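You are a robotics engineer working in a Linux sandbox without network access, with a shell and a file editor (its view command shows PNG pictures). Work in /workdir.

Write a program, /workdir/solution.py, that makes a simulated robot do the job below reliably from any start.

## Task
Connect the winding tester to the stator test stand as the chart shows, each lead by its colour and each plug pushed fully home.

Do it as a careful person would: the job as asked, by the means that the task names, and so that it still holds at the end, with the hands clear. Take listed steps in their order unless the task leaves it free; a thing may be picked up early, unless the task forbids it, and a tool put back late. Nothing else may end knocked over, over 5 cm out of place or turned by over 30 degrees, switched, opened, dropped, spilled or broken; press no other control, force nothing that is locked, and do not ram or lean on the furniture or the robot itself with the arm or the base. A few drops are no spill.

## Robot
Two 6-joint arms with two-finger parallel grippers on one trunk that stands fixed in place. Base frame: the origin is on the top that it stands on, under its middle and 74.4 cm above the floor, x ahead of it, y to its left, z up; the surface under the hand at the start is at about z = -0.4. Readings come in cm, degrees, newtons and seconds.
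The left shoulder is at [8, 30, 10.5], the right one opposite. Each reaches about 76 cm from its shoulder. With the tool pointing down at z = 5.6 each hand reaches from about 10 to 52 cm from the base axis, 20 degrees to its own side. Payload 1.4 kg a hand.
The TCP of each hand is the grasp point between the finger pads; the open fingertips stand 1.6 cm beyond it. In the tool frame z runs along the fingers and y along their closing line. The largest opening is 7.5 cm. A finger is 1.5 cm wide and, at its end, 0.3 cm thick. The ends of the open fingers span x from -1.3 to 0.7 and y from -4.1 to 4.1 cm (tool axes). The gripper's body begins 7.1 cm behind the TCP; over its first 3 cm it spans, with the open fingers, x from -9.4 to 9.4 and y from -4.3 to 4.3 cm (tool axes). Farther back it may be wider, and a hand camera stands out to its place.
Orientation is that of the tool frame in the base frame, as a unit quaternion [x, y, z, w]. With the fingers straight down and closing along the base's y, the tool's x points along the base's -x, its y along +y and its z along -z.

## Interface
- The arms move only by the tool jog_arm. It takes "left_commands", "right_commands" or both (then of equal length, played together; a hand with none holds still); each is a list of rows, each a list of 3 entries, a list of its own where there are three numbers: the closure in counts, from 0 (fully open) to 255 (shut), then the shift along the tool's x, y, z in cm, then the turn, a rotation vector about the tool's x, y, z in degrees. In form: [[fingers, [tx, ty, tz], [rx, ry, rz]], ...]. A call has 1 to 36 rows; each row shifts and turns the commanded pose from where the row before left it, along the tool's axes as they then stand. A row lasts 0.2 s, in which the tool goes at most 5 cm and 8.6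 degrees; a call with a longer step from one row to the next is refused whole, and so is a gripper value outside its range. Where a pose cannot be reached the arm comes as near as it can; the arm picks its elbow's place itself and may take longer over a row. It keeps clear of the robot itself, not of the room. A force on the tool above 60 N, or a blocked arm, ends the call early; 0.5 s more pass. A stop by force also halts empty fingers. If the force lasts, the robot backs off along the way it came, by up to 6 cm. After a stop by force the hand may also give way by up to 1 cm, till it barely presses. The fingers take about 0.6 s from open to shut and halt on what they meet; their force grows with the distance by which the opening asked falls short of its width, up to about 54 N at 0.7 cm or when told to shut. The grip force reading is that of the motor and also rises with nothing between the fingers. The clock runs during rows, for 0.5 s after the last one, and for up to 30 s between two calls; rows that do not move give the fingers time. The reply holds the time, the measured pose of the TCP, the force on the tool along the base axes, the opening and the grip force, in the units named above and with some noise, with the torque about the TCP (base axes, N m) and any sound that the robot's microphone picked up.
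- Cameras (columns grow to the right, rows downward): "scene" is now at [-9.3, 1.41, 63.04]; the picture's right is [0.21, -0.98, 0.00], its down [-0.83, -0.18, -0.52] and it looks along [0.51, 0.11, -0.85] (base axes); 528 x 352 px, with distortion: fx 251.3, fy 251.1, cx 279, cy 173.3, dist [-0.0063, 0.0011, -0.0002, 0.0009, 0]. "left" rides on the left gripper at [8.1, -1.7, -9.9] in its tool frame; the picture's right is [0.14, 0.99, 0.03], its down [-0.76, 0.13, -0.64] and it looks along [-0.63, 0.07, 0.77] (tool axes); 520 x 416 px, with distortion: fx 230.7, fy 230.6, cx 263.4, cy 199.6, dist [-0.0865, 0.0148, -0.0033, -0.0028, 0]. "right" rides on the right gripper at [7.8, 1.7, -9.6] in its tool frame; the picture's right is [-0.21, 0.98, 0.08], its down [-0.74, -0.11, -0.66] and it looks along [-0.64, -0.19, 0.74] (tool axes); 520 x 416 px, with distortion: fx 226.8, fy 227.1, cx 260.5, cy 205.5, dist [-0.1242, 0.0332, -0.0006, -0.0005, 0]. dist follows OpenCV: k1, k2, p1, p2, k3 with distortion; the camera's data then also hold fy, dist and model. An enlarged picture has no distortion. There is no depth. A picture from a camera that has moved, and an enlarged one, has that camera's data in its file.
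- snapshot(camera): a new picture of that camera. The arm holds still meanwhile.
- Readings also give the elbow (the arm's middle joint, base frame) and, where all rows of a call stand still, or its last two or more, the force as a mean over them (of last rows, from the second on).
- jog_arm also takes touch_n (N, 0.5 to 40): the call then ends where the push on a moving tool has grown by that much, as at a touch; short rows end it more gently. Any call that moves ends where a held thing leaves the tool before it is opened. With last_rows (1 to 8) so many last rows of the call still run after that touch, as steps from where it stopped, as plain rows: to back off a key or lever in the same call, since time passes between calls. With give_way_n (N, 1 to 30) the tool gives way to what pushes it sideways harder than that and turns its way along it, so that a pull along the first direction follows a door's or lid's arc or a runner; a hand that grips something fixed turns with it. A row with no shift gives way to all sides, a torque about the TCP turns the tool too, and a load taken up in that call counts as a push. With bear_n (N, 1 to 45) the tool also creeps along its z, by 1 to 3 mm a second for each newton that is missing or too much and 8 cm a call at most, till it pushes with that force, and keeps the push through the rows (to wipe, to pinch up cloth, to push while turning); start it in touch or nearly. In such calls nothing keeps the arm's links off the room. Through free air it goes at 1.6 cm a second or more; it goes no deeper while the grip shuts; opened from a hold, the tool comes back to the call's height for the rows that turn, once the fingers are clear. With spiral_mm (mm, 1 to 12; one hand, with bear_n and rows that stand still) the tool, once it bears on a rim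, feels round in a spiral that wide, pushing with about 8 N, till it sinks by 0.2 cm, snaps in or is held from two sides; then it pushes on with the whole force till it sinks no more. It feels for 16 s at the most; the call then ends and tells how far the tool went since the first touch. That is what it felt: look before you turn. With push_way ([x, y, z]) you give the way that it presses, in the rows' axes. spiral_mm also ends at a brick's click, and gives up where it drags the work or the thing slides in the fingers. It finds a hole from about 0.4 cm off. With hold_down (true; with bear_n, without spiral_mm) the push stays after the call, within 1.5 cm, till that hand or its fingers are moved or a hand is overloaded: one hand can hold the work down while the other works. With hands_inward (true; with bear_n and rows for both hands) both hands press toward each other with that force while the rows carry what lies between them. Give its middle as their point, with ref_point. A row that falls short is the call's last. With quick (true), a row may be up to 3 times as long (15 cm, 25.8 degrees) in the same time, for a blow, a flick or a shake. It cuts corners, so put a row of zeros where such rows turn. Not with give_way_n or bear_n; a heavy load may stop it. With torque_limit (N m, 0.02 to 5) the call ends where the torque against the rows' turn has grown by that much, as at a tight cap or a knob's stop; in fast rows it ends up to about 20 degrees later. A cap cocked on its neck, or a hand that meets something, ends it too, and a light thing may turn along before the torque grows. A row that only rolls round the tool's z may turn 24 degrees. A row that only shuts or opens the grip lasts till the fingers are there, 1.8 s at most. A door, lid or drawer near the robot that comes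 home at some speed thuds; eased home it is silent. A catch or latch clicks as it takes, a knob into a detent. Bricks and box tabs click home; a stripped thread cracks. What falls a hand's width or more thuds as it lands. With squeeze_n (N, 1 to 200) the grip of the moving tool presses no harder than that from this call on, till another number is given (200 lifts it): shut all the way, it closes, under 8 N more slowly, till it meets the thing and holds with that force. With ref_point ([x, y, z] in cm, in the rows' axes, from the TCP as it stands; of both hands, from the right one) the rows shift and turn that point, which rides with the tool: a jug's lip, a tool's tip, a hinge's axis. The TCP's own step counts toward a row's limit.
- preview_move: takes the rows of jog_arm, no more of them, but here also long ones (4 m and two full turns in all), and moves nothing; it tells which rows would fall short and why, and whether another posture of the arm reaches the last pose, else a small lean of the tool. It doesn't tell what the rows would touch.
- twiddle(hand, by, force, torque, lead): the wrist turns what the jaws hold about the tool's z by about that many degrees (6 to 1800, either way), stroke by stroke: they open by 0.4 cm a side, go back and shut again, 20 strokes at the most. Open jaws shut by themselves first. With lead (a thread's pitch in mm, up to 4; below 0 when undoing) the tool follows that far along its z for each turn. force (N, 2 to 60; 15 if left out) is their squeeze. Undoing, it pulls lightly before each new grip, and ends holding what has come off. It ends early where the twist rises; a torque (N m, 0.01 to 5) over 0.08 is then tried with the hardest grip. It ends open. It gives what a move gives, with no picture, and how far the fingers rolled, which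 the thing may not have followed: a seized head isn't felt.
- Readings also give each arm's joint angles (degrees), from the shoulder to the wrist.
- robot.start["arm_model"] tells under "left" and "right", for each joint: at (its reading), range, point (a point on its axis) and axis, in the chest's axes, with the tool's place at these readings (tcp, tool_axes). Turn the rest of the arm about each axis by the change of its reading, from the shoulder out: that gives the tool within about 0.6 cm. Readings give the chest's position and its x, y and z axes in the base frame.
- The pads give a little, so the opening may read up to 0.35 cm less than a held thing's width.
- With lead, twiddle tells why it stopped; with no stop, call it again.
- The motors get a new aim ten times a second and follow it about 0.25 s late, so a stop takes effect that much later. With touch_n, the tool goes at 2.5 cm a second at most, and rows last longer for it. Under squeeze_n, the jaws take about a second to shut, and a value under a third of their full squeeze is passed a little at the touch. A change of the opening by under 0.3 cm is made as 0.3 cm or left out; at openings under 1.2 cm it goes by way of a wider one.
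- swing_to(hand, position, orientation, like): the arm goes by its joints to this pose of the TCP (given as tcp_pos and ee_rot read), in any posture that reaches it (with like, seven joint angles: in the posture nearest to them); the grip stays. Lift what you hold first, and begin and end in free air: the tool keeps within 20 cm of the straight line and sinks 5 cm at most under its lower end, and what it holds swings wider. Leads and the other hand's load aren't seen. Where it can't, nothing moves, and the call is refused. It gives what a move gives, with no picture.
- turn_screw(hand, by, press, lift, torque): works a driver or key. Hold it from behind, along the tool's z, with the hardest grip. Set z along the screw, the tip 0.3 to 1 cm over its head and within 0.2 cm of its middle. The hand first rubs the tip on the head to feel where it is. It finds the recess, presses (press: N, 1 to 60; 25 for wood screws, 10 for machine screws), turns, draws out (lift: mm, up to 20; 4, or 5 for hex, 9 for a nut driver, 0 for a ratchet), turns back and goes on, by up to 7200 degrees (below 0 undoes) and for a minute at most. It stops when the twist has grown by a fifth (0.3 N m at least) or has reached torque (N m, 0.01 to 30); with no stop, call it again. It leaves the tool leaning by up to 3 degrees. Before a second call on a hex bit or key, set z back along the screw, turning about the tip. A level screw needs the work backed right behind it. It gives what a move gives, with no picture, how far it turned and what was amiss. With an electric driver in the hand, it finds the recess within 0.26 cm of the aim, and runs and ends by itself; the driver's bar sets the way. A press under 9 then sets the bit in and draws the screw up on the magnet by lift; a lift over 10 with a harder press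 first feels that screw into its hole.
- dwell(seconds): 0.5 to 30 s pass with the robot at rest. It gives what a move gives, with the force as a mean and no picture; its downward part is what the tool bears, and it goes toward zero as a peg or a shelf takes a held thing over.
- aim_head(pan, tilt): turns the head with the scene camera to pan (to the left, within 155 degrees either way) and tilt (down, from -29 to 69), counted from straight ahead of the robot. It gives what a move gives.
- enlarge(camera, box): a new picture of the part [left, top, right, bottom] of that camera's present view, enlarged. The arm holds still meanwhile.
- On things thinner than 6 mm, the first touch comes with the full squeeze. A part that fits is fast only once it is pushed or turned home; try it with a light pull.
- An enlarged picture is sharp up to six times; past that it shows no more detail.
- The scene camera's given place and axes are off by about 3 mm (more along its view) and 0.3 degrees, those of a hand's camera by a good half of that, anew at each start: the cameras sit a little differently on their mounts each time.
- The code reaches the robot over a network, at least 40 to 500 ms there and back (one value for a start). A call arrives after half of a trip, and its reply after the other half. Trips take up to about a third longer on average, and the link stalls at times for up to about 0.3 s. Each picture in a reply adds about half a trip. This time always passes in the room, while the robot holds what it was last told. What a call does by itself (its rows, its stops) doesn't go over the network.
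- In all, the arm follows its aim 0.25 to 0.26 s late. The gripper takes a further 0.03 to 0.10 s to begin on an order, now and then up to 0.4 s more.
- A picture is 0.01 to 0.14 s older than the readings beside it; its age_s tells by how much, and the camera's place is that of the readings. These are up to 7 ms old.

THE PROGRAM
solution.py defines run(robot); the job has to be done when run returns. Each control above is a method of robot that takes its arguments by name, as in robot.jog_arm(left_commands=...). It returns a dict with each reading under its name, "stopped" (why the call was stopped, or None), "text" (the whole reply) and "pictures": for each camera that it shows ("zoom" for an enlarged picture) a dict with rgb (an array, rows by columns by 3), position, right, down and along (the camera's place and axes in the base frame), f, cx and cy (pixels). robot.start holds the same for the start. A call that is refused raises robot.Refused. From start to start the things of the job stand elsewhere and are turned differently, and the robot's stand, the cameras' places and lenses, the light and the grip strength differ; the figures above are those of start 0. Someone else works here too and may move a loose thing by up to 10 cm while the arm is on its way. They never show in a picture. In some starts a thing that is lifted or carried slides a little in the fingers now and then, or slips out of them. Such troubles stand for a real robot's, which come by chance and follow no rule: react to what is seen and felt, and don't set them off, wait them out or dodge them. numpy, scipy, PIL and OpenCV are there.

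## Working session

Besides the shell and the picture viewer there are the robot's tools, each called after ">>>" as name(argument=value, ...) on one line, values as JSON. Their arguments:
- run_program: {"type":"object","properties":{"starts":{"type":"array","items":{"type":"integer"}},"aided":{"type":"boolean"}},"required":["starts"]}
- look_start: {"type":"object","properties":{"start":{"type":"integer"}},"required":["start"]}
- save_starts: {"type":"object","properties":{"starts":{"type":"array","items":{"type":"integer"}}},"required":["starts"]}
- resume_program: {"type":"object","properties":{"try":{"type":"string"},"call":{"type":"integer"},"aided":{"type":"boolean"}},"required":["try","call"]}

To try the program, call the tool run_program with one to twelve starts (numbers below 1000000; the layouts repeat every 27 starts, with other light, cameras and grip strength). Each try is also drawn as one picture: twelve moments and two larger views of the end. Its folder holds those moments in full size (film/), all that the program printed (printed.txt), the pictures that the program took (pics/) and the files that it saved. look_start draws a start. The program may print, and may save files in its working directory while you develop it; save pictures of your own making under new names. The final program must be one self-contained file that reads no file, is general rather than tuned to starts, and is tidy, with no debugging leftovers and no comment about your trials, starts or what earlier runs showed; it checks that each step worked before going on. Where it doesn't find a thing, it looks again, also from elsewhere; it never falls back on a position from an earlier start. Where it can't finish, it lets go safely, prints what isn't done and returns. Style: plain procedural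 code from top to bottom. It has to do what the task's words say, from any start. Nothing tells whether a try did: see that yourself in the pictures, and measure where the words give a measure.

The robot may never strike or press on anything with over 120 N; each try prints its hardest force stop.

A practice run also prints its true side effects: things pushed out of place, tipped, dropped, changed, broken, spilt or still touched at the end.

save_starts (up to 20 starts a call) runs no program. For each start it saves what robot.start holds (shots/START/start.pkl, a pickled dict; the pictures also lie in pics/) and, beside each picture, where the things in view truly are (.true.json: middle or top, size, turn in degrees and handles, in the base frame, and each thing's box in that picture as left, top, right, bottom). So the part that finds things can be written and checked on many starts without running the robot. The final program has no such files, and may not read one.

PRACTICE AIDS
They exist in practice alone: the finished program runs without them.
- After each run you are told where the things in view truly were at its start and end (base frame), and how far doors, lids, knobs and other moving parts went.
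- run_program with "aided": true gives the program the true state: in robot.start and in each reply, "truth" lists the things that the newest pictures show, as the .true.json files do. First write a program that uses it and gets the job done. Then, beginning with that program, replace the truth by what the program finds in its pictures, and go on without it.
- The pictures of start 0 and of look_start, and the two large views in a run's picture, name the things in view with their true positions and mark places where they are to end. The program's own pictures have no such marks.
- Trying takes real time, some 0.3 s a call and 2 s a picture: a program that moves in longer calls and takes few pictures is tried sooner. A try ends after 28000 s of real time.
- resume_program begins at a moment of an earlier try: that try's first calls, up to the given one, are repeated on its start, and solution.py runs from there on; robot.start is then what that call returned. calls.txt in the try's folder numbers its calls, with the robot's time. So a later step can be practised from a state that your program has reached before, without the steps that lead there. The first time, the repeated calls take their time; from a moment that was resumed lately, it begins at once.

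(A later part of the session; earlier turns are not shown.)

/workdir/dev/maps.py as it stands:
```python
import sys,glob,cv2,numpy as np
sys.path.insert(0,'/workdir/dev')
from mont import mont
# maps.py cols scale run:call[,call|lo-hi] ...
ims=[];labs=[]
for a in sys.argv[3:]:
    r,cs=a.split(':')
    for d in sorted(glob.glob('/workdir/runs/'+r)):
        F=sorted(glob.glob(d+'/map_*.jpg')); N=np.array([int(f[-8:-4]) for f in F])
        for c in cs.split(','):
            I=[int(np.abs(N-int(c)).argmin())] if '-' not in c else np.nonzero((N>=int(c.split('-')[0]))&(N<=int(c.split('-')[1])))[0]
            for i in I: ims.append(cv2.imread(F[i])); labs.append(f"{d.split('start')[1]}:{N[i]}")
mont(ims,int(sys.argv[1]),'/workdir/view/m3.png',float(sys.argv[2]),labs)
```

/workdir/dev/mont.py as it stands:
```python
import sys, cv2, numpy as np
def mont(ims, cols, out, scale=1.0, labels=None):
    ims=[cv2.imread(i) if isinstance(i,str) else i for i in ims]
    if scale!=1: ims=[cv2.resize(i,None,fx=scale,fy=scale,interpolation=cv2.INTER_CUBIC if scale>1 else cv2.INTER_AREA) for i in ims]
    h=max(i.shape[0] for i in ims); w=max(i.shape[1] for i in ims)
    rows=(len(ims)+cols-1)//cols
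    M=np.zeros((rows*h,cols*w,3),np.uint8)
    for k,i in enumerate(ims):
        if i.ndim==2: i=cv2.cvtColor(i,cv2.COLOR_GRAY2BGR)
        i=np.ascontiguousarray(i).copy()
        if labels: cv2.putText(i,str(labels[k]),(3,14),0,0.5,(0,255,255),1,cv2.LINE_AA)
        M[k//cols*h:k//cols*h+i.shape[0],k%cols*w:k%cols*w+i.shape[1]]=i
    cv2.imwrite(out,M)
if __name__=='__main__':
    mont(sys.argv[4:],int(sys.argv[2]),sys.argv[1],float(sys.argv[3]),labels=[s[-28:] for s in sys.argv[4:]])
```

```bash
cd /workdir && cat > dev/f.sh <<'E'
#!/bin/bash
awk -F'[[ ]' -v a=$2 -v b=$3 '{if ($0 ~ /^\[[0-9]+ /) c=$2+0} c>=a && c<=b' runs/$1/log.txt | grep -vE "settle|hold |hands|seat|follow [ts]${4:+|$4}" | sed -E 's/  +/ /g; s/np.float64//g; s/ [0-9]+s\]/]/; s/\. / /g' | cut -c1-170
E
chmod +x dev/f.sh; dev/f.sh 024_start3 65 80 TIP; dev/f.sh 024_start3 95 116 TIP; dev/f.sh 024_start1 85 88;  dev/f.sh 024_start4 89 92; python3 dev/maps.py 2 0.7 024_start1:116,175 024_start3:146 024_start4:115
```

```text
[65] drive l 33 q [ 67 62 27 48 126 36.] lead [ 0.16 0.92 1.2 -0.76 -0.6 -0.49] tcp [37.53, -24.33, 9.97] F [-3.3, 9.7, -1.3] w 0.00
[66] drive l 8 q [ 65 66 24 47 125 34.] lead [-0.22 0.81 1.63 -1.19 -0.75 -0.55] tcp [39.19, -24.47, 8.57] F [0.3, -2.5, 2.2] w 0.00
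[67] drive l 5 q [ 66 66 27 46 125 34.] lead [-0.07 0.85 0.08 -0.32 -0.09 -0.01] tcp [38.96, -24.11, 6.72] F [-0.2, -2.1, 0.6] w 0.00
[68] drive l 5 q [ 66 66 26 46 125 34.] lead [-0.01 1.04 -0.36 0.75 0 -0 ] tcp [39.03, -24.28, 7.37] F [-1.5, 4.9, 0.3] w 0.00
[69] drive l 10 q [ 64 69 23 50 124 33.] lead [-1.18 1.68 0.13 -0.41 0.89 -0.51] tcp [39.51, -23.1, 4.76] F [-2.5, -1.1, 1.7] w 0.00
[71] drive l 6 q [ 64 71 21 51 124 33.] lead [-1.53 -1.05 2.05 -3.44 2.55 -0.39] tcp [39.54, -23.04, 4.1] F [-1.0, -4.3, 0.7] w 0.00
[73] drive l 4 q [ 64 71 19 51 124 33.] lead [-2.27 -1.19 3.85 -5.11 4 -0.57] tcp [39.68, -23.19, 4.94] F [-4.5, -0.9, 0.7] w 0.00
[75] drive l 4 q [ 64 71 20 51 124 33.] lead [-3.1 -0.91 2.95 -5.31 5.23 -0.84] tcp [39.76, -23.09, 4.49] F [-9.7, 3.6, 0.2] w 0.00
[77] drive l 4 q [ 64 71 18 52 124 33.] lead [-3.86 -1.06 5.04 -7.57 6.53 -1.05] tcp [39.87, -23.04, 5.28] F [-9.1, -1.1, 2.4] w 0.00
[79] drive l 4 q [ 64 72 22 51 124 33.] lead [-4.46 -1.48 0.72 -6.84 7.93 -1.3 ] tcp [39.83, -22.31, 2.29] F [-8.5, -7.9, 0.2] w 0.00
[95] drive l 2 q [ 64 72 19 52 125 33.] lead [ -8.41 -1.27 3.02 -12.15 14.54 -2.31] tcp [40.32, -22.5, 3.49] F [-22.0, -1.6, 0.8] w 0.00
[97] drive r 3 q [-31 36 85 55 72 51.] lead [-0.45 -1.21 1.68 0.5 0.73 -1.18] tcp [45.11, -44.03, 2.3] F [6.9, -3.2, 1.4] w 1.34
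[98] drive r 3 q [-33 31 93 53 70 49.] lead [-1.6 -1.92 1.48 1 2.93 -2.38] tcp [42.32, -43.32, 2.57] F [8.7, 0.2, -1.9] w 1.34
[99] drive r 3 q [-35 26 100 50 67 47.] lead [-3.15 -2.18 1.45 4.31 5.78 -4.25] tcp [40.66, -43.04, 3.28] F [15.2, 4.7, -3.9] w 1.34
[100] drive r 1 q [-37 24 102 50 67 45.] lead [-3.25 -2.18 0.74 4.55 6.23 -4.16] tcp [39.3, -42.89, 3.21] F [15.3, 5.0, -5.6] w 1.34
[100] travel right 0.00 0 18.73 [ 24 -42.52 7.17]
[101] drive r 2 q [-36 24 103 49 65 45.] lead [-0.57 -0.42 0.76 1.74 2 -0.55] tcp [39.8, -42.5, 3.32] F [5.7, 0.4, -1.4] w 1.34
[102] drive r 2 q [-37 20 106 49 66 46.] lead [-2.84 -2.87 1.12 7.08 5.53 -2.87] tcp [38.08, -42.38, 3.91] F [14.2, 4.2, -7.6] w 1.34
[103] drive r 2 q [-41 13 111 60 68 44.] lead [-2.46 -1.52 0.16 1.39 7.85 -3.17] tcp [32.07, -40.82, 6.07] F [9.5, 7.4, -3.9] w 1.33
[104] drive r 2 q [-44 7 115 66 69 43.] lead [-2.95 -1.7 0.17 1.11 11.37 -3.84] tcp [28.45, -39.61, 7.61] F [13.3, 9.0, -4.2] w 1.33
[104] !! SNAG [-3 -2 0 1 11 -4.]
[105] drive r 5 q [-40 17 108 58 70 43.] lead [-0.04 0.72 -0.67 -1.61 1.58 0.02] tcp [33.64, -42.2, 4.82] F [-3.8, 3.7, -1.7] w 1.32
[106] drive r 2 q [-40 17 108 58 70 43.] lead [-0.01 0.32 0.09 -0.49 0.14 -0.09] tcp [33.52, -42.04, 4.86] F [-2.0, 1.8, 0.2] w 1.32
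[108] drive r 2 q [-40 17 108 58 70 43.] lead [ 0 0.39 0.13 -0.32 0.01 0 ] tcp [33.44, -41.97, 4.91] F [-2.5, 2.4, -0.4] w 1.32
[109] drive r 4 q [-40 19 111 53 70 43.] lead [ 0.09 0.75 1.02 -1.01 0 0.09] tcp [33.39, -41.99, 2.38] F [0.2, -0.3, 2.7] w 1.32
[110] drive r 4 q [-40 19 112 53 70 43.] lead [ 0.04 0.75 0.52 -0.21 0.03 0.09] tcp [33.41, -41.97, 2.16] F [0.7, -0.5, 1.3] w 2.60
[111] drive r 7 q [-41 14 106 65 70 41.] lead [-0.52 -1.08 -0.52 0.37 0.19 -0.46] tcp [32.3, -41.72, 7.32] F [1.3, 0.8, -3.1] w 2.60
[112] drive l 35 q [ 64 72 19 52 123 32.] lead [-0.61 1.81 -2.04 0.45 1.1 0.2 ] tcp [39.55, -22.68, 3.26] F [-4.4, 4.6, -0.3] w 0.00
[113] drive l 16 q [ 69 63 39 46 126 37.] lead [ 0.42 -2.55 2.6 -1.67 0.42 0.87] tcp [34.77, -22.75, 2.32] F [5.1, -13.5, 1.8] w 0.00
[113] travel left -2.40 18 -90.00 [26 42 25.]
[113] travel right 1.39 0 17.47 [ 26 -42 25.]
[114] drive r 14 q [-31 -28 99 71 90 -2.] lead [ 0.51 -0.08 -0.47 0.61 0.69 -0.66] tcp [25.09, -41.61, 25.85] F [-1.9, -1.7, -3.3] w 2.60
 [170.14, 168.99, 168.49, ..., 157.74, 157.49, 157.57],
 [170.88, 170.18, 169.4 , ..., 157.8 , 157.91, 156.99],
 ...,
 [157.97, 158.39, 157.26, ..., 151.36, 151.53, 152.28],
 [157.38, 158.02, 157.61, ..., 152.26, 152.08, 152.2 ],
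 [156.61, 157.3 , 157.23, ..., 152.17, 151.64, 151.62]], shape=(150, 400), dtype=float32), 'marks': 63, 'kept': 48, 'good': 48, 'med': 0.002, 'merit': np.float32(0.895056
[85] drive r 4 q [ 53 25 94 10 109 17.] lead [ -3.89 1.25 -2.56 -10.56 7.04 -1.32] tcp [41.49, 9.49, 9.69] F [-18.6, -6.8, -0.6] w 0.00
[86] NO PANEL {'calls': 86, 'pics': 44, 'flat': array([[183.74, 183.6 , 184.75, ..., 174.83, 173.97, 174.01],
 [182.78, 182.67, 182.59, ..., 175.66, 174.7 , 173.73],
 [182.67, 182.07, 182.53, ..., 174.24, 174.32, 172.9 ],
 ...,
 [177.27, 176.29, 176.07, ..., 167.3 , 167.11, 167.31],
 [177.72, 177.01, 176.21, ..., 166.79, 166.05, 166.9 ],
 [178.3 , 178.32, 176.69, ..., 166.18, 165.56, 166.19]], shape=(150, 400), dtype=float32), 'marks': 51, 'kept': 37, 'good': 18, 'med': 0.061, 'merit': np.float32(0.875)}
[86] TIP 14.00 [ 1.42 0.01 -0.11] None
[87] drive r 4 q [ 49 25 94 8 114 16.] lead [-1.35 1.18 -2.08 -9.72 3.42 -0.4 ] tcp [45.08, 7.18, 11.07] F [-14.4, -9.6, -0.6] w 0.00
[88] NO PANEL {'calls': 88, 'pics': 45, 'flat': array([[183.74, 183.6 , 184.75, ..., 174.83, 173.97, 174.01],
 [182.78, 182.67, 182.59, ..., 175.66, 174.7 , 173.73],
 [182.67, 182.07, 182.53, ..., 174.24, 174.32, 172.9 ],
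 ...,
 [177.27, 176.29, 176.07, ..., 167.3 , 167.11, 167.31],
 [177.72, 177.01, 176.21, ..., 166.79, 166.05, 166.9 ],
 [178.3 , 178.32, 176.69, ..., 166.18, 165.56, 166.19]], shape=(150, 400), dtype=float32), 'marks': 51, 'kept': 24, 'good': 14, 'med': 0.047, 'merit': np.float32(0.875)}
[88] TIP 16.00 [ 5.05 -2.45 1.38] None
[89] drive r 4 q [ 50 18 101 7 103 11.] lead [ -3.97 1.13 -4.41 -16.86 8.75 -1.4 ] tcp [41.52, 7.06, 11.48] F [-23.5, -8.9, -0.1] w 0.00
[90] NO PANEL {'calls': 90, 'pics': 46, 'flat': array([[235.43, 235.32, 235.17, ..., 226.46, 226.75, 226.51],
 [235.64, 235.36, 235.53, ..., 226.38, 226.46, 226.7 ],
 [235.55, 235.17, 234.85, ..., 226.64, 226.8 , 226.99],
 ...,
 [227.31, 227.15, 226.67, ..., 220.02, 220.01, 219.67],
 [226.54, 226.21, 225.92, ..., 220.29, 220.53, 220.21],
 [226.29, 225.89, 225.56, ..., 219.89, 220.22, 220.16]], shape=(150, 400), dtype=float32), 'marks': 60, 'kept': 58, 'good': 32, 'med': 0.052, 'merit': np.float32(0.839738
[90] TIP 20.00 [ 0.85 -0.44 -0.35] None
[91] drive r 4 q [ 48 18 99 2 105 11.] lead [ -2.75 0.92 -3.1 -13.61 7.78 -1.37] tcp [44.34, 7.15, 14.07] F [-17.1, -8.0, -1.7] w 0.00
[92] TIP 22.00 [ 3.83 -0.33 2.32] [ 3.23 -0.1 0.03 0.62 -2.64 -1.42]
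```

View /workdir/view/m3.png

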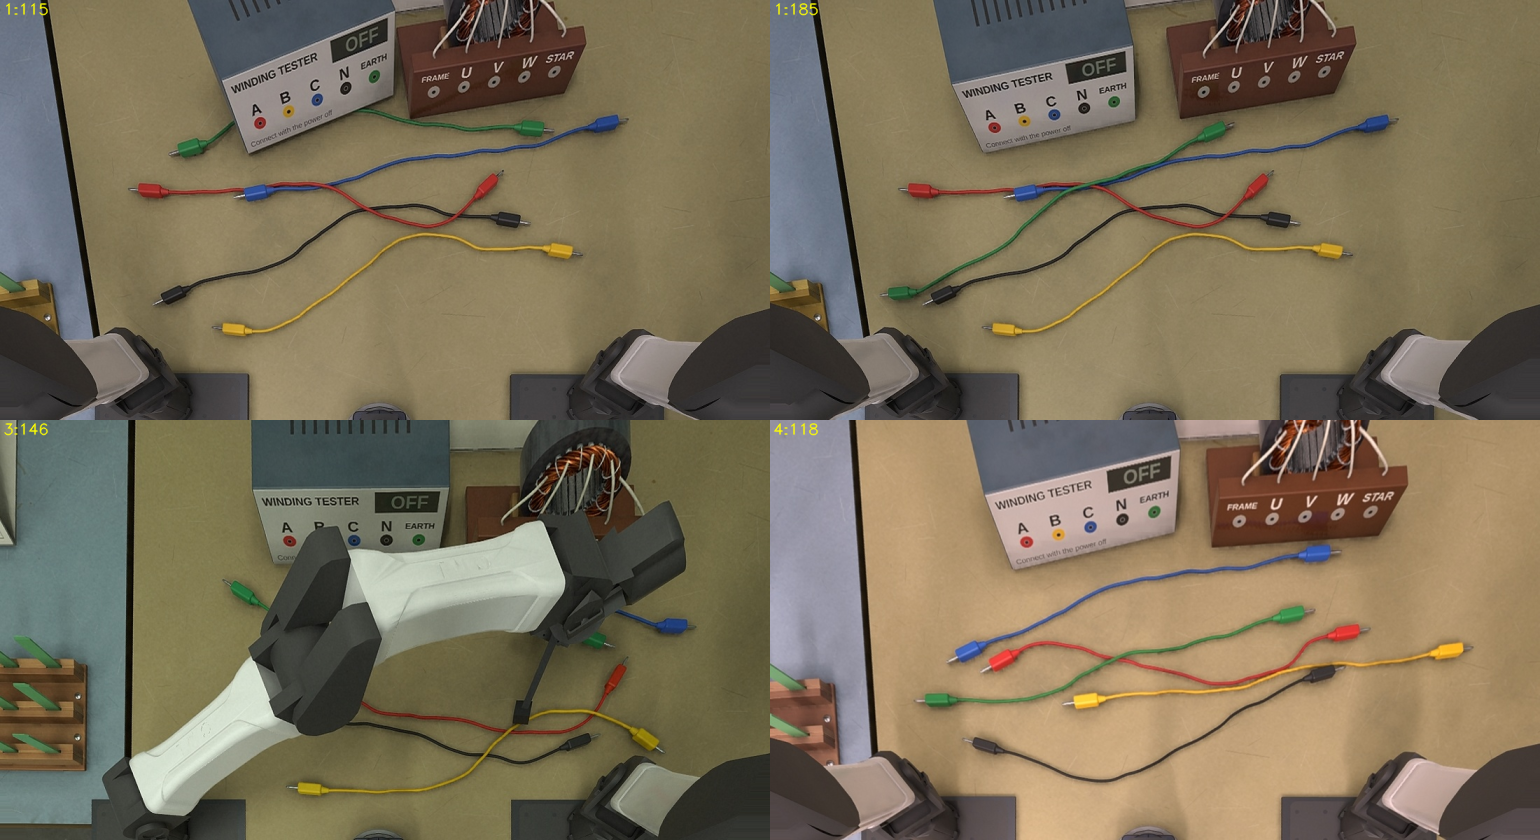

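```bash
cd /workdir && wc -l parts/*.py && cat parts/10_head.py && cat parts/90_job.py
```

```text
  185 parts/10_head.py
  173 parts/20_panels.py
  187 parts/30_plugs.py
  348 parts/40_arms.py
  158 parts/50_looking.py
   85 parts/55_chart.py
  231 parts/60_handling.py
  260 parts/70_plugging.py
  121 parts/80_freeing.py
  157 parts/90_job.py
 1905 total
"""Connect the winding tester to the stator test stand as the chart shows.

Lengths are in cm and angles in degrees. A pose is a pair (position, 3 x 3 axes).
The sizes of the things are nominal; the scale seen at the sockets multiplies them.
"""
import itertools
import re

import cv2
import numpy as np
from scipy import ndimage
from scipy.optimize import least_squares, linear_sum_assignment
from scipy.spatial.distance import cdist
from scipy.spatial.transform import Rotation

HANDS = ("left", "right")
OTHER = {"left": "right", "right": "left"}
SIDE = {"left": 1.0, "right": -1.0}
COLOURS = ("red", "yellow", "blue", "black", "green")
TINTS = {"red": (1.05, -0.1), "yellow": (0.17, -1.2), "blue": (-0.45, 0.55), "green": (-0.8, -0.55)}
UP = np.array([0.0, 0.0, 1.0])

SOCKET_PITCH = 4.445
SOCKET_HEIGHT = 3.89
DISC_RADIUS = 0.88
DEVICE_WIDTH = 24.0
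DEVICE_DEPTH = 13.0
PANEL_HEIGHT = {"tester": 11.2, "stand": 7.4}
STATOR_HEIGHT = 14.6
PLUG_HALF = np.array([1.667, 0.695, 0.695])
PLUG_ROUNDING = 0.3
PIN_LENGTH = 1.76
CABLE_LENGTH = 46.0

FULL_OPENING = 7.5
FINGER_CORNER = np.array([0.5, 0.0, 1.5])
FINGER_SLOPE = ((0, 1.33, 3.1, 4.9, 5.64, 6.2, 6.6), (1.13, 2.43, 4.3, 5.93, 6.9, 8.2, 9.9))
FRICTION = np.array([0.35, 0.8, 0.85, 1.0, 0.55, 0.45])
STIFFNESS = np.radians([80.0, 80.0, 80.0, 10.0, 10.0, 10.0])
ARM_DOUBT = np.array([1.0, 1.0, 1.0, 2.5, 2.0, 2.5, 0.5, 0.4, 0.4, 0.15, 0.15, 0.15, 0.7, 0.7, 0.7])
STRAIGHT_ELBOW = 24.0
PARKED = (26.0, 42.0, 25.0)
BENCH_MIDDLE = (28.0, 0.0)
PLUGGING_TILT = 41.0
PICK_OPENING = 2.6
HOVER = 5.5
MOST_STRAIN = 20.0
SNAG_LAG = 5.0
PULLING_LAG = 10.0
MOST_STEPS = 45
PUSHES = (4, 6, 8, 10, 12, 14, 16, 18, 20, 22, 24, 26, 28, 30, 32, 34)
WIGGLE = ((0, 0), (2.5, 0), (-2.5, 0), (0, 0), (0, 1.5), (0, -1.5), (0, 0))
HOLE_SEARCH = ((0, 0), (0, 0), (0, 0), (0, 0.1), (0, -0.1), (0, 0), (0.12, 0), (-0.12, 0), (0, 0.25), (0, -0.25))

HEAD_POSES = ((0, 55), (0, 46), (15, 62), (-15, 62))
MAP_X = (4.0, 64.0)
MAP_Y = (-56.0, 54.0)
MAP_RES = 10.0
PRINT_RES = 20.0
PIXEL_ORIGIN = 0.5


# ---------------------------------------------------------------- geometry

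def unit(v):
    return np.asarray(v, float) / np.linalg.norm(v, axis=-1, keepdims=True)


def turn(vector):
    return Rotation.from_rotvec(np.radians(vector)).as_matrix()


def turn_vector(axes):
    return np.degrees(Rotation.from_matrix(axes).as_rotvec())


def heading(direction):
    return np.degrees(np.arctan2(direction[1], direction[0]))


def wrap(angle):
    return (angle + 180.0) % 360.0 - 180.0


def chain(outer, inner):
    return outer[0] + outer[1] @ inner[0], outer[1] @ inner[1]


def invert(pose):
    return -pose[1].T @ pose[0], pose[1].T


def place(pose, points):
    return pose[0] + np.asarray(points, float) @ pose[1].T


def nudge(pose, change):
    """The pose shifted along and turned about its own axes."""
    return chain(pose, (np.asarray(change[:3], float), turn(change[3:])))


def gap(pose, goal):
    """Shift and turn, in the outer axes, that lead from the pose to the goal."""
    return np.r_[goal[0] - pose[0], turn_vector(goal[1] @ pose[1].T)]


# ---------------------------------------------------------------- pictures

def as_view(picture):
    axes = np.array([picture["right"], picture["down"], picture["along"]], float).T
    return {"image": np.asarray(picture["rgb"], np.float32),
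            "pose": (np.array(picture["position"], float), Rotation.from_matrix(axes).as_matrix()),
            "f": np.array([picture["f"], picture.get("fy", picture["f"])], float),
            "centre": np.array([picture["cx"], picture["cy"]], float) - PIXEL_ORIGIN,
            "dist": picture.get("dist")}


def project(view, points):
    local = (np.asarray(points, float) - view["pose"][0]) @ view["pose"][1]
    depth = np.maximum(local[..., 2], 1e-3)
    x, y = np.clip(local[..., 0] / depth, -50, 50), np.clip(local[..., 1] / depth, -50, 50)
    if view["dist"] is not None:
        k1, k2, p1, p2, k3 = view["dist"]
        r2 = np.minimum(x * x + y * y, 3.0)
        radial = 1 + r2 * (k1 + r2 * (k2 + r2 * k3))
        x, y = (x * radial + 2 * p1 * x * y + p2 * (r2 + 2 * x * x),
                y * radial + p1 * (r2 + 2 * y * y) + 2 * p2 * x * y)
    return np.stack([x, y], -1) * view["f"] + view["centre"]


def resample(view, points):
    """The picture's colours at a grid of points, and how far inside the picture each lies."""
    pixels = project(view, points).astype(np.float32)
    rows, columns = view["image"].shape[:2]
    inside = np.minimum(pixels, [columns - 1, rows - 1] - pixels).min(-1)
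    pixels = np.clip(pixels, -2, max(rows, columns) + 2)
    image = cv2.remap(view["image"], pixels, None, cv2.INTER_CUBIC, borderMode=cv2.BORDER_REPLICATE)
    return np.clip(image, 0, 255), inside


def sample(image, pixels):
    """Bilinear samples at an array of (column, row) pairs."""
    pixels = np.asarray(pixels, np.float32)
    flat = pixels.reshape(-1, pixels.shape[-2], 2)
    values = cv2.remap(image, flat, None, cv2.INTER_LINEAR, borderMode=cv2.BORDER_REPLICATE)
    return values.reshape(pixels.shape[:-1] + image.shape[2:])


def blur(image, sigma):
    return cv2.GaussianBlur(image, (0, 0), sigma)


def map_points(height):
    x, y = np.meshgrid(np.arange(MAP_X[1], MAP_X[0], -1 / MAP_RES),
                       np.arange(MAP_Y[1], MAP_Y[0], -1 / MAP_RES), indexing="ij")
    return np.stack([x, y, np.full_like(x, height)], -1)


def map_pixels(points):
    points = np.asarray(points, float)
    return np.stack([MAP_Y[1] - points[..., 1], MAP_X[1] - points[..., 0]], -1) * MAP_RES


def table_map(views, height):
    """The pictures laid together on a level plane, as if seen from above."""
    points = map_points(height)
    image = np.zeros(points.shape, np.float32)
    best = np.full(points.shape[:2], -1e9)
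    for view in views:
        part, inside = resample(view, points)
        image[inside > best] = part[inside > best]
        best = np.maximum(best, inside)
    return image, best > 0


def peak_offset(before, at, after):
    """Where the parabola through three samples peaks, counted from the middle one."""
    return np.clip(0.5 * (after - before) / np.maximum(2 * at - before - after, 1e-9), -1, 1)


def circle(count):
    angles = np.arange(count) * 2 * np.pi / count
    return np.stack([np.cos(angles), np.sin(angles)], -1)


# ---------------------------------------------------------------- the job

def standing_out(cell, device, colour, view):
    """How far a plug stands out of its socket in a view of the panel, or None if it isn't there."""
    home = socket_places(device)[device["sockets"][colour]] - [PLUG_HALF[0] * cell["scale"], 0, 0], np.eye(3)
    pose, quality = max((fit_plug(cell, view, colour, shifted(home, [-out, 0, 0]), [0.4, 0.03, 0.01, 8, 0.5, 0.5], 0.2,
                                  front=0.3) for out in (0.0, 0.5, 1.0)), key=lambda fit: fit[1])
    note("seat", device["kind"], colour, device["plugged"][colour], home[0][0] - pose[0][0], quality)  #DBG
    return home[0][0] - pose[0][0] if quality > 0.12 else None


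def look_round(cell):
    """With the hands out of the way, sees where the devices and the leads now are and which plugs are still home."""
    for hand in HANDS:
        park(cell, hand)
    views = [follow_device(cell, device) for device in cell["devices"].values()]
    map_leads(cell)
    for device, view in zip(cell["devices"].values(), views):
        for colour, home in list(device["plugged"].items()) if view else ():
            out, count = standing_out(cell, device, colour, view), len(open_devices(cell, colour))
            if out is not None:
                device["plugged"][colour] = home and out < 0.38
            elif not home or len(loose_plugs(cell, colour, count + 1)) > count:
                del device["plugged"][colour]
            if home and not device["plugged"].get(colour): note("!! CAME OUT", colour, device["kind"], out)  #DBG


def open_devices(cell, colour):
    """The devices that still lack this lead, from left to right."""
    return sorted((device for device in cell["devices"].values() if colour not in device["plugged"]),
                  key=lambda device: -device["pose"][0][1])


def unfinished(cell, colour):
    return [device for device in cell["devices"].values() if not device["plugged"].get(colour)]


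def next_lead(cell, setbacks, layings):
    """The lead to go on with: a begun one first, then the one nearest to the devices."""
    def rank(colour):
        count = len(open_devices(cell, colour))
        ahead = [max(place(invert(device["pose"]), pose[0])[0] for device in cell["devices"].values()) + pose[0][0]
                 for _, pose in likely_plugs(cell, colour)[:count]]
        return setbacks[colour] // 3, count, not layings[colour], -max(ahead, default=0)

    return min((colour for colour in COLOURS if unfinished(cell, colour) and setbacks[colour] < 9),
               key=rank, default=None)


def plan_end(cell, device, colour, plug):
    """Merit, picking hand, grip and plugging hand for one end of a lead. The grip is None for the plugging grip."""
    plugger = plugging_hand(cell, device, colour)
    if ready_to_plug(cell, plugger, colour, plug):
        return np.inf, plugger, None, plugger
    return *(choose_grip(cell, plugger, colour, plug) or (-np.inf, None, None)), plugger


def advance_lead(cell, colour, layings):
    """Plugs one end of a lead in, or lays it ready for that. False if neither came off."""
    for device in unfinished(cell, colour):
        if colour in device["plugged"]:
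            return press_again(cell, plugging_hand(cell, device, colour), device, colour)
    devices = open_devices(cell, colour)
    plugs = sorted(seek_plugs(cell, colour, len(devices)), key=lambda plug: -plug[0][1])
    if len(plugs) < len(devices):
        devices = [min(devices, key=lambda device: abs(device["pose"][0][1] - plug[0][1])) for plug in plugs]
    plans = [(*plan_end(cell, device, colour, plug), device, plug) for device, plug in zip(devices, plugs)]
    _, hand, grip, plugger, device, plug = max(plans, key=lambda plan: plan[0], default=[None] * 6)
    if not hand:
        note("!! no way", colour, len(plugs))  #DBG
        tug_lead(cell, colour)
        return False
    note("== PLUG", colour, device["kind"], hand, plugger, "direct" if not grip else "flip" if grip[1][1, 1] < 0 else "fwd")  #DBG
    done = False
    plug = take(cell, hand, colour, plug, grip or plugging_grip(cell))
    if plug:
        slip_out(cell, hand, colour, plug)
    ready = plug and lift(cell, hand)
    if ready and grip:
        spots = free_spots(cell, colour, plug)
        spot = hand == plugger and grip[1][1, 1] > 0 and choose_spot(cell, hand, spots, hand, [plugging_grip(cell)], 0)
        ready = spot and set_down(cell, hand, spot) and regrip(cell, hand, colour) and lift(cell, hand)
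        if not spot:
            grips = [plugging_grip(cell), grip_pose(cell, hand_axes(0, 14), 0.0, 0.45)]
            spring = np.sign(heading(plug[1][:, 0])) * min(20 + 12 * layings[colour], 50)
            spot = choose_spot(cell, hand, spots, plugger, grips, spring)
            layings[colour] += 1
            done = spot and set_down(cell, hand, spot) and layings[colour] < 3
            note("!! laid")  #DBG
    if ready:
        layings[colour] = 0
        done = plug_in(cell, hand, device, colour)
    let_go(cell, hand)
    return done


def learn_work_place(cell):
    """Finds the devices, reads the chart and learns where the hands truly are. Tells what is amiss, or None."""
    if not survey_devices(cell):
        return "the tester and the test stand were not both found"
    if not read_chart(cell):
        return "the chart could not be read"
    for hand in HANDS:
        cell[hand]["sightings"] = []
        placed = calibrate(cell, hand) or calibrate(cell, hand)
        park(cell, hand)
        if not placed:
            return f"the {hand} hand's camera did not find the panels"
    return None


def free_leads(cell):
    """Draws out any lead that a device stands on. True if there was one, so that the device now stands otherwise."""
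    for count in range(4):
        look_round(cell)
        pinned = pinned_lead(cell)
        if not pinned or count == 3:
            return count > 0
        pull_free(cell, *pinned)


def connect_leads(cell):
    """Goes from lead to lead, with a look round after each step, till all are home or none can be helped."""
    setbacks, layings = dict.fromkeys(COLOURS, 0), dict.fromkeys(COLOURS, 0)
    look_round(cell)
    for _ in range(MOST_STEPS):
        colour = next_lead(cell, setbacks, layings)
        if checkpoint(cell) or sum(setbacks.values()) > 8: break  #DBG
        if not colour:
            break
        if not advance_lead(cell, colour, layings):
            note("SETBACK", colour)  #DBG
            setbacks[colour] += 1
            if setbacks[colour] % 3 == 0 and open_devices(cell, colour):
                look_round(cell)
                tug_lead(cell, colour)
        elif not layings[colour]:
            for hand in HANDS:
                cell[hand]["tried"] = []
        look_round(cell)


def run(robot):
    cell = {"robot": robot, "reply": robot.start, "table": -0.55, "devices": {}, "snaps": 0,
            "lenses": {camera: as_view(picture) for camera, picture in robot.start["pictures"].items()}}
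    for hand in HANDS:
        cell[hand] = new_arm(robot.start, hand)
    for hand in HANDS:
        park(cell, hand)
    amiss = learn_work_place(cell) or free_leads(cell) and learn_work_place(cell)
    if amiss:
        print(f"Not done: no lead is connected, because {amiss}.")
        return
    connect_leads(cell)
    for colour in COLOURS:
        for device in unfinished(cell, colour):
            print(f"Not done: the {colour} lead is not home in the {device['kind']}.")
```

```bash
cd /workdir && cat parts/40_arms.py
```

```text
# ---------------------------------------------------------------- the arms
# Each arm has the maker's model, in which rows are commanded, and a fitted one,
# which tells where the hand truly is among the things that the head camera has seen.

def read_pose(reply, hand):
    return np.array(reply[f"{hand}_tcp_pos"], float), Rotation.from_quat(reply[f"{hand}_ee_rot"]).as_matrix()


def new_arm(start, hand):
    given = start["arm_model"][hand]
    chest = np.array(start["chest position"], float), np.array(start["chest axes"], float).T
    moving = np.linalg.norm(given["axis"], axis=1) > 0.5
    tool = np.array(given["tcp"], float), Rotation.from_matrix(np.transpose(given["tool_axes"])).as_matrix()
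    model = {"at": np.array(given["at"])[moving], "range": np.array(given["range"])[moving],
             "points": place(chest, given["point"])[moving],
             "axes": unit(np.array(given["axis"])[moving] @ chest[1].T), "tool": chain(chest, tool)}
    model["range"][2, 0] = STRAIGHT_ELBOW
    return {"model": model, "fitted": model, "moving": moving, "sightings": [],
            "mount": chain(invert(read_pose(start, hand)), as_view(start["pictures"][hand])["pose"]),
            "aim": model["at"], "lead": np.outer([-1, 1], FRICTION), "gauged": False,
            "opening": FULL_OPENING, "held": None, "most_lag": SNAG_LAG, "tried": []}


def link_frames(model, joints):
    """For rows of joint angles: the tool's poses, and each joint's places and axes."""
    joints = np.atleast_2d(joints)
    position, axes = np.zeros((len(joints), 3)), np.eye(3)
    anchors, hinges = [], []
    for axis, point, angles in zip(model["axes"], model["points"], (joints - model["at"]).T):
        anchors.append(position + axes @ point)
        axes = axes @ turn(np.outer(angles, axis))
        hinges.append(axes @ axis)
        position = anchors[-1] - axes @ point
    return chain((position, axes), model["tool"]), np.array(anchors), np.array(hinges)


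def forward(model, joints):
    """For rows of joint angles: the tool's positions, its axes, and their change with each joint."""
    (position, axes), anchors, hinges = link_frames(model, joints)
    shifts = np.radians(np.cross(hinges, position - anchors))
    return position, axes, np.concatenate([shifts, hinges], -1).transpose(1, 2, 0)


def pose_at(model, joints):
    position, axes, _ = forward(model, joints)
    return position[0], axes[0]


def solve(model, poses):
    """Joint angles for a list of tool poses, and how many degrees each keeps from the joints' limits."""
    positions, axes = np.array([pose[0] for pose in poses]), np.array([pose[1] for pose in poses])
    joints = np.tile(model["at"], (len(poses), 1))
    low, high = model["range"].T
    for _ in range(30):
        position, turned, rates = forward(model, joints)
        error = np.c_[positions - position, turn_vector(axes @ turned.transpose(0, 2, 1))]
        if np.abs(error).max() < 1e-3:
            break
        back = rates.transpose(0, 2, 1)
        step = np.linalg.solve(back @ rates + 1e-4 * np.eye(6), back @ error[..., None])[..., 0]
        joints = joints + step / np.maximum(np.abs(step).max(1, keepdims=True) / 20, 1)
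        joints = np.c_[np.clip(joints, low, high)[:, :5], wrap(joints[:, 5])]
    room = np.minimum(joints - low, high - joints).min(1)
    return joints, np.where(np.abs(error).max(1) < 0.05, room, -90.0)


def read_joints(cell, hand):
    """The joint readings, sharpened by the finer reading of the tool's position."""
    arm = cell[hand]
    joints = np.array(cell["reply"][f"{hand}_joint angles"], float)[arm["moving"]]
    position, _, rates = forward(arm["model"], joints)
    return joints + np.linalg.pinv(rates[0, :3]) @ (read_pose(cell["reply"], hand)[0] - position[0])


def tool_pose(cell, hand):
    return pose_at(cell[hand]["fitted"], read_joints(cell, hand))


def hand_axes(yaw, tilt, lean=0.0):
    """Fingers down, their sloping side facing yaw, their tips swung forward by tilt and leftward by lean."""
    return turn([0, 0, yaw]) @ turn([lean, 0, 0]) @ turn([0, 180 - tilt, 0])


def add_sighting(cell, hand, camera):
    """Refits the arm's model to one more sighting of where its camera truly is."""
    arm = cell[hand]
    arm["sightings"].append((read_joints(cell, hand), chain(camera, invert(arm["mount"]))))
    joints, tools = zip(*arm["sightings"])

    def fitted(errors):
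        model, shift = arm["model"], errors[6:9]
        return {**model, "at": model["at"] - errors[:6], "points": model["points"] + shift,
                "tool": nudge((model["tool"][0] + shift, model["tool"][1]), errors[9:])}

    def misfit(errors):
        position, axes, _ = forward(fitted(errors), joints)
        shifts = np.array([tool[0] for tool in tools]) - position
        turns = turn_vector(np.array([tool[1] for tool in tools]) @ axes.transpose(0, 2, 1))
        return np.r_[np.arcsinh(np.r_[shifts / 0.15, turns / 0.4]).ravel(), errors / ARM_DOUBT]

    fit = least_squares(misfit, np.zeros(15))
    note("arm fit", hand, fit.x, fit.cost)  #DBG
    arm["fitted"] = fitted(fit.x)


def rows_through(arm, aims):
    poses = list(zip(*forward(arm["model"], [arm["aim"], *aims])[:2]))
    closure = round(255 * (1 - arm["opening"] / FULL_OPENING))
    steps = [chain(invert(before), after) for before, after in zip(poses, poses[1:])]
    return [[closure, shift.round(6).tolist(), turn_vector(axes).round(6).tolist()] for shift, axes in steps]


def jog(cell, hand, aims):
    """Gives the arm these aims, one a row. False if the robot stopped it or let it fall short."""
    arm = cell[hand]
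    for first in range(0, len(aims), 36):
        part = aims[first:first + 36]
        reply = cell["reply"] = cell["robot"].jog_arm(**{f"{hand}_commands": rows_through(arm, part)})
        cell["snaps"] += "snap" in str(reply.get("heard"))
        for l in [l for l in reply["text"].splitlines() if not l.startswith(("left_", "right_", "chest", "head", "time", "stops so")) and "allow a turn" not in l and "so far" not in l]: note("SAYS", l)  #DBG
        short = re.search(r"out of reach.*?row (\d+)", reply["text"])
        if reply["stopped"]:
            note("STOPPED", hand, reply["stopped"])  #DBG
            for each in HANDS:
                cell[each].update(aim=read_joints(cell, each), gauged=False)
            return False
        if short:
            arm.update(aim=np.mean([arm["aim"], *part][int(short[1]) - 1:int(short[1]) + 1], axis=0), gauged=False)
            return False
        arm["aim"] = part[-1]
    note("    drive", hand[0], len(aims), "q", read_joints(cell, hand).round(), "lead", aims[-1] - read_joints(cell, hand), "tcp", reply[hand + "_tcp_pos"], "F", reply[hand + "_contact_force"], "w", reply[hand + "_width"])  #DBG
    return True


def paced(arm, path, pace):
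    """Aims, pace cm apart, that lead from the present one through these joint angles."""
    aims = []
    for first, last in zip([arm["aim"], *path], path):
        position, axes, _ = forward(arm["model"], np.linspace(first, last, 60))
        turns = np.linalg.norm(turn_vector(axes[1:] @ axes[:-1].transpose(0, 2, 1)), axis=1)
        cost = np.r_[0, np.cumsum(np.maximum(np.linalg.norm(np.diff(position, axis=0), axis=1) / pace,
                                             turns / min(7.5, 3 * pace)) + 1e-9)]
        marks = np.linspace(0, cost[-1], int(np.ceil(cost[-1])) + 1)[1:]
        aims.extend(first + np.outer(np.interp(marks, cost, np.linspace(0, 1, 60)), last - first))
    return aims


def drive(cell, hand, path, pace=3.0, rest=0):
    """Leads the arm's aim through these joint angles and rests some rows. False if the robot stopped it."""
    aims = [cell[hand]["aim"], *paced(cell[hand], path, pace)]
    return jog(cell, hand, aims[1:] + aims[-1:] * rest)


def carry(cell, hand, path, pace):
    """Like drive, in short stages. Where the lead holds the hand back, the hand gives way and stops."""
    arm = cell[hand]
    aims = [arm["aim"], *paced(arm, path, pace)]
    stage = max(round(4.5 / pace), 2)
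    for first in range(1, len(aims), stage):
        if not jog(cell, hand, aims[first:first + stage]):
            return False
        if np.abs(arm["aim"] - read_joints(cell, hand)).max() > arm["most_lag"]:
            note("!! SNAG", (arm["aim"] - read_joints(cell, hand)).round())  #DBG
            jog(cell, hand, aims[max(first - stage - 1, 0):first + stage][::-1])
            return False
    return True


def set_fingers(cell, hand, opening):
    """Opens or shuts the fingers and tells the width that they come to."""
    cell[hand]["opening"] = opening
    drive(cell, hand, [], rest=4)
    return cell["reply"][f"{hand}_width"]


def leads(arm, ways):
    """How far the aim has to run ahead of each joint that is to turn this way (-1, 0 or 1)."""
    return arm["lead"].mean(0) + ways * (arm["lead"][1] - arm["lead"][0]) / 2


def strain(arm, joints, point, force):
    """How far the aim has to lie beyond the joints for a point of the tool to bear on something with this force."""
    _, axes, rates = forward(arm["fitted"], joints)
    beyond = rates[0].T @ np.r_[np.degrees(force), np.cross(axes[0] @ point, force)] / 100 / STIFFNESS
    return beyond / max(np.abs(beyond).max() / MOST_STRAIN, 1)


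def move(cell, hand, path, pace=3.0):
    """Like drive, but makes up for the joints' friction."""
    corners = np.array([read_joints(cell, hand), *path])
    ways = np.clip(np.diff(corners, axis=0) / 0.3, -1, 1)
    aims = corners + leads(cell[hand], 0.85 * np.r_[ways[:1], ways])
    return carry(cell, hand, aims, pace) if cell[hand]["held"] else drive(cell, hand, aims, pace, rest=2)


def settle(cell, hand, goal, within, free):
    """Creeps up on these joint angles till no joint leaves the tool off by more than within cm.

    What is left over in free air tells the joints' friction in this posture."""
    arm = cell[hand]
    levers = np.maximum(np.linalg.norm(forward(arm["model"], goal)[2][0, :3], axis=0), 0.1)
    for _ in range(2):
        before = read_joints(cell, hand)
        ways = np.sign(goal - before) * (np.abs(goal - before) * levers > within)
        if not ways.any():
            break
        aim = np.where(ways, goal, before) + leads(arm, ways)
        if not drive(cell, hand, [before + leads(arm, 0), aim], rest=3):
            break
        ahead = aim - read_joints(cell, hand)
        note("  settle", hand, goal - before, "->", goal - read_joints(cell, hand), "lead", ahead)  #DBG
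        for row, way in enumerate((-1, 1)):
            learnt = np.clip(ahead, way * FRICTION - 1.0, way * FRICTION + 1.0)
            arm["lead"][row] += np.where(free & (ways == way), 0.8 * (learnt - arm["lead"][row]), 0)


def gauge(cell, hand):
    """Rocks all joints in free air to learn their friction and where the robot's aim lies."""
    arm = cell[hand]
    middle, rock = arm["aim"], 4.0 * np.array([1, 1, -1, 1, 1, 1])
    behind = []
    for way in (1, -1):
        if not drive(cell, hand, [middle - way * rock / 2, middle + way * rock], pace=1.0, rest=3):
            return
        behind.append(arm["aim"] - read_joints(cell, hand))
    arm.update(aim=arm["aim"] - np.mean(behind, axis=0), gauged=True,
               lead=np.outer([-1, 1], np.abs(behind[0] - behind[1]) / 2))
    note("gauge", hand, np.mean(behind, axis=0), arm["lead"][1])  #DBG


# ---------------------------------------------------------------- keeping clear

def hand_cloud(arm, opening):
    """Points on the fingers, the gripper's body, its motor and its camera, in the tool's frame."""
    points = []
    for up in np.arange(0, 6.7, 1.1):
        ahead = np.interp(up, *FINGER_SLOPE)
        points += [(FINGER_CORNER[0] - along, side * (opening / 2 + 0.3 + 0.33 * up), FINGER_CORNER[2] - up)
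                   for along in (0, ahead / 2, ahead) for side in (-1, 1)]
    points += itertools.product((-9.4, -6, -3, 0), (-4.6, 0, 4.6), (-5.5, -9.5))
    points += [(3.3 * x - 4.4, 3.3 * y, z) for x, y in circle(6) for z in (-14, -20)]
    points += list(place(arm["mount"], list(itertools.product((-1.6, 1.6), (-1.6, 1.6), (0, -2.6)))))
    return np.array(points, float)


def device_boxes(device):
    """Boxes (pose, low corner, high corner) that hold a device and the plugs in it."""
    boxes = [([0, -DEVICE_WIDTH / 2, 0], [DEVICE_DEPTH, DEVICE_WIDTH / 2, PANEL_HEIGHT[device["kind"]]])]
    if device["kind"] == "stand":
        boxes += [([1.0, -10, 0], [DEVICE_DEPTH, 10, 10]), ([3.5, -6.5, 0], [DEVICE_DEPTH, 6.5, STATOR_HEIGHT])]
    for colour in device["plugged"]:
        socket = np.array([0, (2 - device["sockets"][colour]) * SOCKET_PITCH, SOCKET_HEIGHT])
        boxes.append((socket - PLUG_HALF * [2, 1, 1], socket + PLUG_HALF * [0, 1, 1]))
    return [(device["pose"], *((np.array(box) - SOCKET_HEIGHT * UP) * device["scale"])) for box in boxes]


def box_distance(box, points):
    local = place(invert(box[0]), points)
    beyond = np.maximum(box[1] - local, local - box[2])
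    return np.linalg.norm(np.maximum(beyond, 0), axis=-1) + np.minimum(beyond.max(-1), 0)


def room_at(cell, points):
    """How far points are from the devices, the trunk and the arms' feet."""
    distances = [box_distance(box, points) for device in cell["devices"].values() for box in device_boxes(device)]
    distances.append(np.linalg.norm(points[..., :2], axis=-1) - 7.0)
    for hand in HANDS:
        foot = cell[hand]["model"]["points"][0]
        distances.append(np.maximum(np.linalg.norm((points - foot)[..., :2], axis=-1) - 6.5, points[..., 2] - 16))
    return np.min(distances, axis=0)


def arm_cloud(arm, joints, opening):
    """For rows of joint angles, balls (centres and radii) that stand for the links, the hand and its plug."""
    (position, axes), anchors, _ = link_frames(arm["fitted"], joints)
    cloud = hand_cloud(arm, opening)
    if arm["held"]:
        cloud = np.r_[cloud, place(arm["held"], [[PLUG_HALF[0] + PIN_LENGTH, 0, 0]])]
    links = np.concatenate([np.linspace(anchors[2], anchors[3], 8), anchors[4:]]).transpose(1, 0, 2)
    return (np.concatenate([position[:, None] + cloud @ axes.transpose(0, 2, 1), links], axis=1),
            np.r_[np.zeros(len(cloud)), np.linspace(6.5, 4.0, 8), 4.0, 4.0])


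def clearance(cell, hand, joints, opening):
    """For rows of joint angles, how near the arm and its plug come to anything but the bench."""
    other = cell[OTHER[hand]]
    centres, radii = arm_cloud(cell[hand], joints, opening)
    beside = arm_cloud(other, read_joints(cell, OTHER[hand]), other["opening"])
    return np.minimum((room_at(cell, centres) - radii).min(1), cloud_gap((centres, radii), beside))


def cloud_gap(moving, standing):
    """For each posture of one arm, how near it comes to the other, allowing for the space between the balls."""
    return np.array([(cdist(centres, standing[0][0]) - moving[1][:, None] - standing[1]).min() - 2.0
                     for centres in moving[0]])


def shifted(pose, shift):
    return pose[0] + shift, pose[1]


def travel(cell, hand, goal, pace=3.5):
    """Takes the tool to a pose, on the lowest way that keeps clear. False if it didn't get there."""
    arm = cell[hand]
    here, now = tool_pose(cell, hand), read_joints(cell, hand)
    best = -np.inf, None
    for rise, back in ((0, 0), (3, 0), (2, 4), (7, 0), (6, 7), (12, 0), (12, 7), (18, 0)):
        top = min(here[0][2], goal[0][2]) + rise
        vias = [shifted(pose, [-back, 0, max(top - pose[0][2], 0)]) for pose in (here, goal)] if rise else []
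        path, room = solve(arm["fitted"], vias + [goal])
        if room.min() < 0:
            continue
        fine = np.concatenate([np.linspace(first, last, 25) for first, last in zip([now, *path], path)])
        clear = clearance(cell, hand, fine, arm["opening"])
        heights = forward(arm["fitted"], fine)[0][:, 2]
        spare = min(clear.min() - min(2.5, clear[0], clear[-1]),
                    heights.min() - min(cell["table"] + 6, heights[0], heights[-1]))
        if spare > best[0]:
            best = spare, path
        if spare > -0.3:
            break
    note("  travel", hand, best[0], rise, room.min(), goal[0])  #DBG
    return best[0] > -2.0 and move(cell, hand, best[1], pace)


def glide(cell, hand, goal, pace=1.5, within=None):
    """Takes the tool to a pose in a straight line. False if it didn't get there."""
    here = tool_pose(cell, hand)
    change = gap(here, goal)
    count = int(max(np.linalg.norm(change[:3]) / 5, np.linalg.norm(change[3:]) / 10)) + 1
    path, room = solve(cell[hand]["fitted"], [(here[0] + share * change[:3], turn(share * change[3:]) @ here[1])
                                              for share in np.arange(1, count + 1) / count])
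    if room.min() < 0 or not move(cell, hand, path, pace):
        return False
    if within:
        settle(cell, hand, path[-1], within, goal[0][2] > cell["table"] + 3)
    return True


def park(cell, hand):
    """Takes a hand up and out of the head camera's view of the work."""
    goal = np.array(PARKED) * [1, SIDE[hand], 1], hand_axes(30 * SIDE[hand], 35)
    if np.linalg.norm(tool_pose(cell, hand)[0] - goal[0]) > 5:
        travel(cell, hand, goal, 4.5)
    if not cell[hand]["gauged"]:
        gauge(cell, hand)
```

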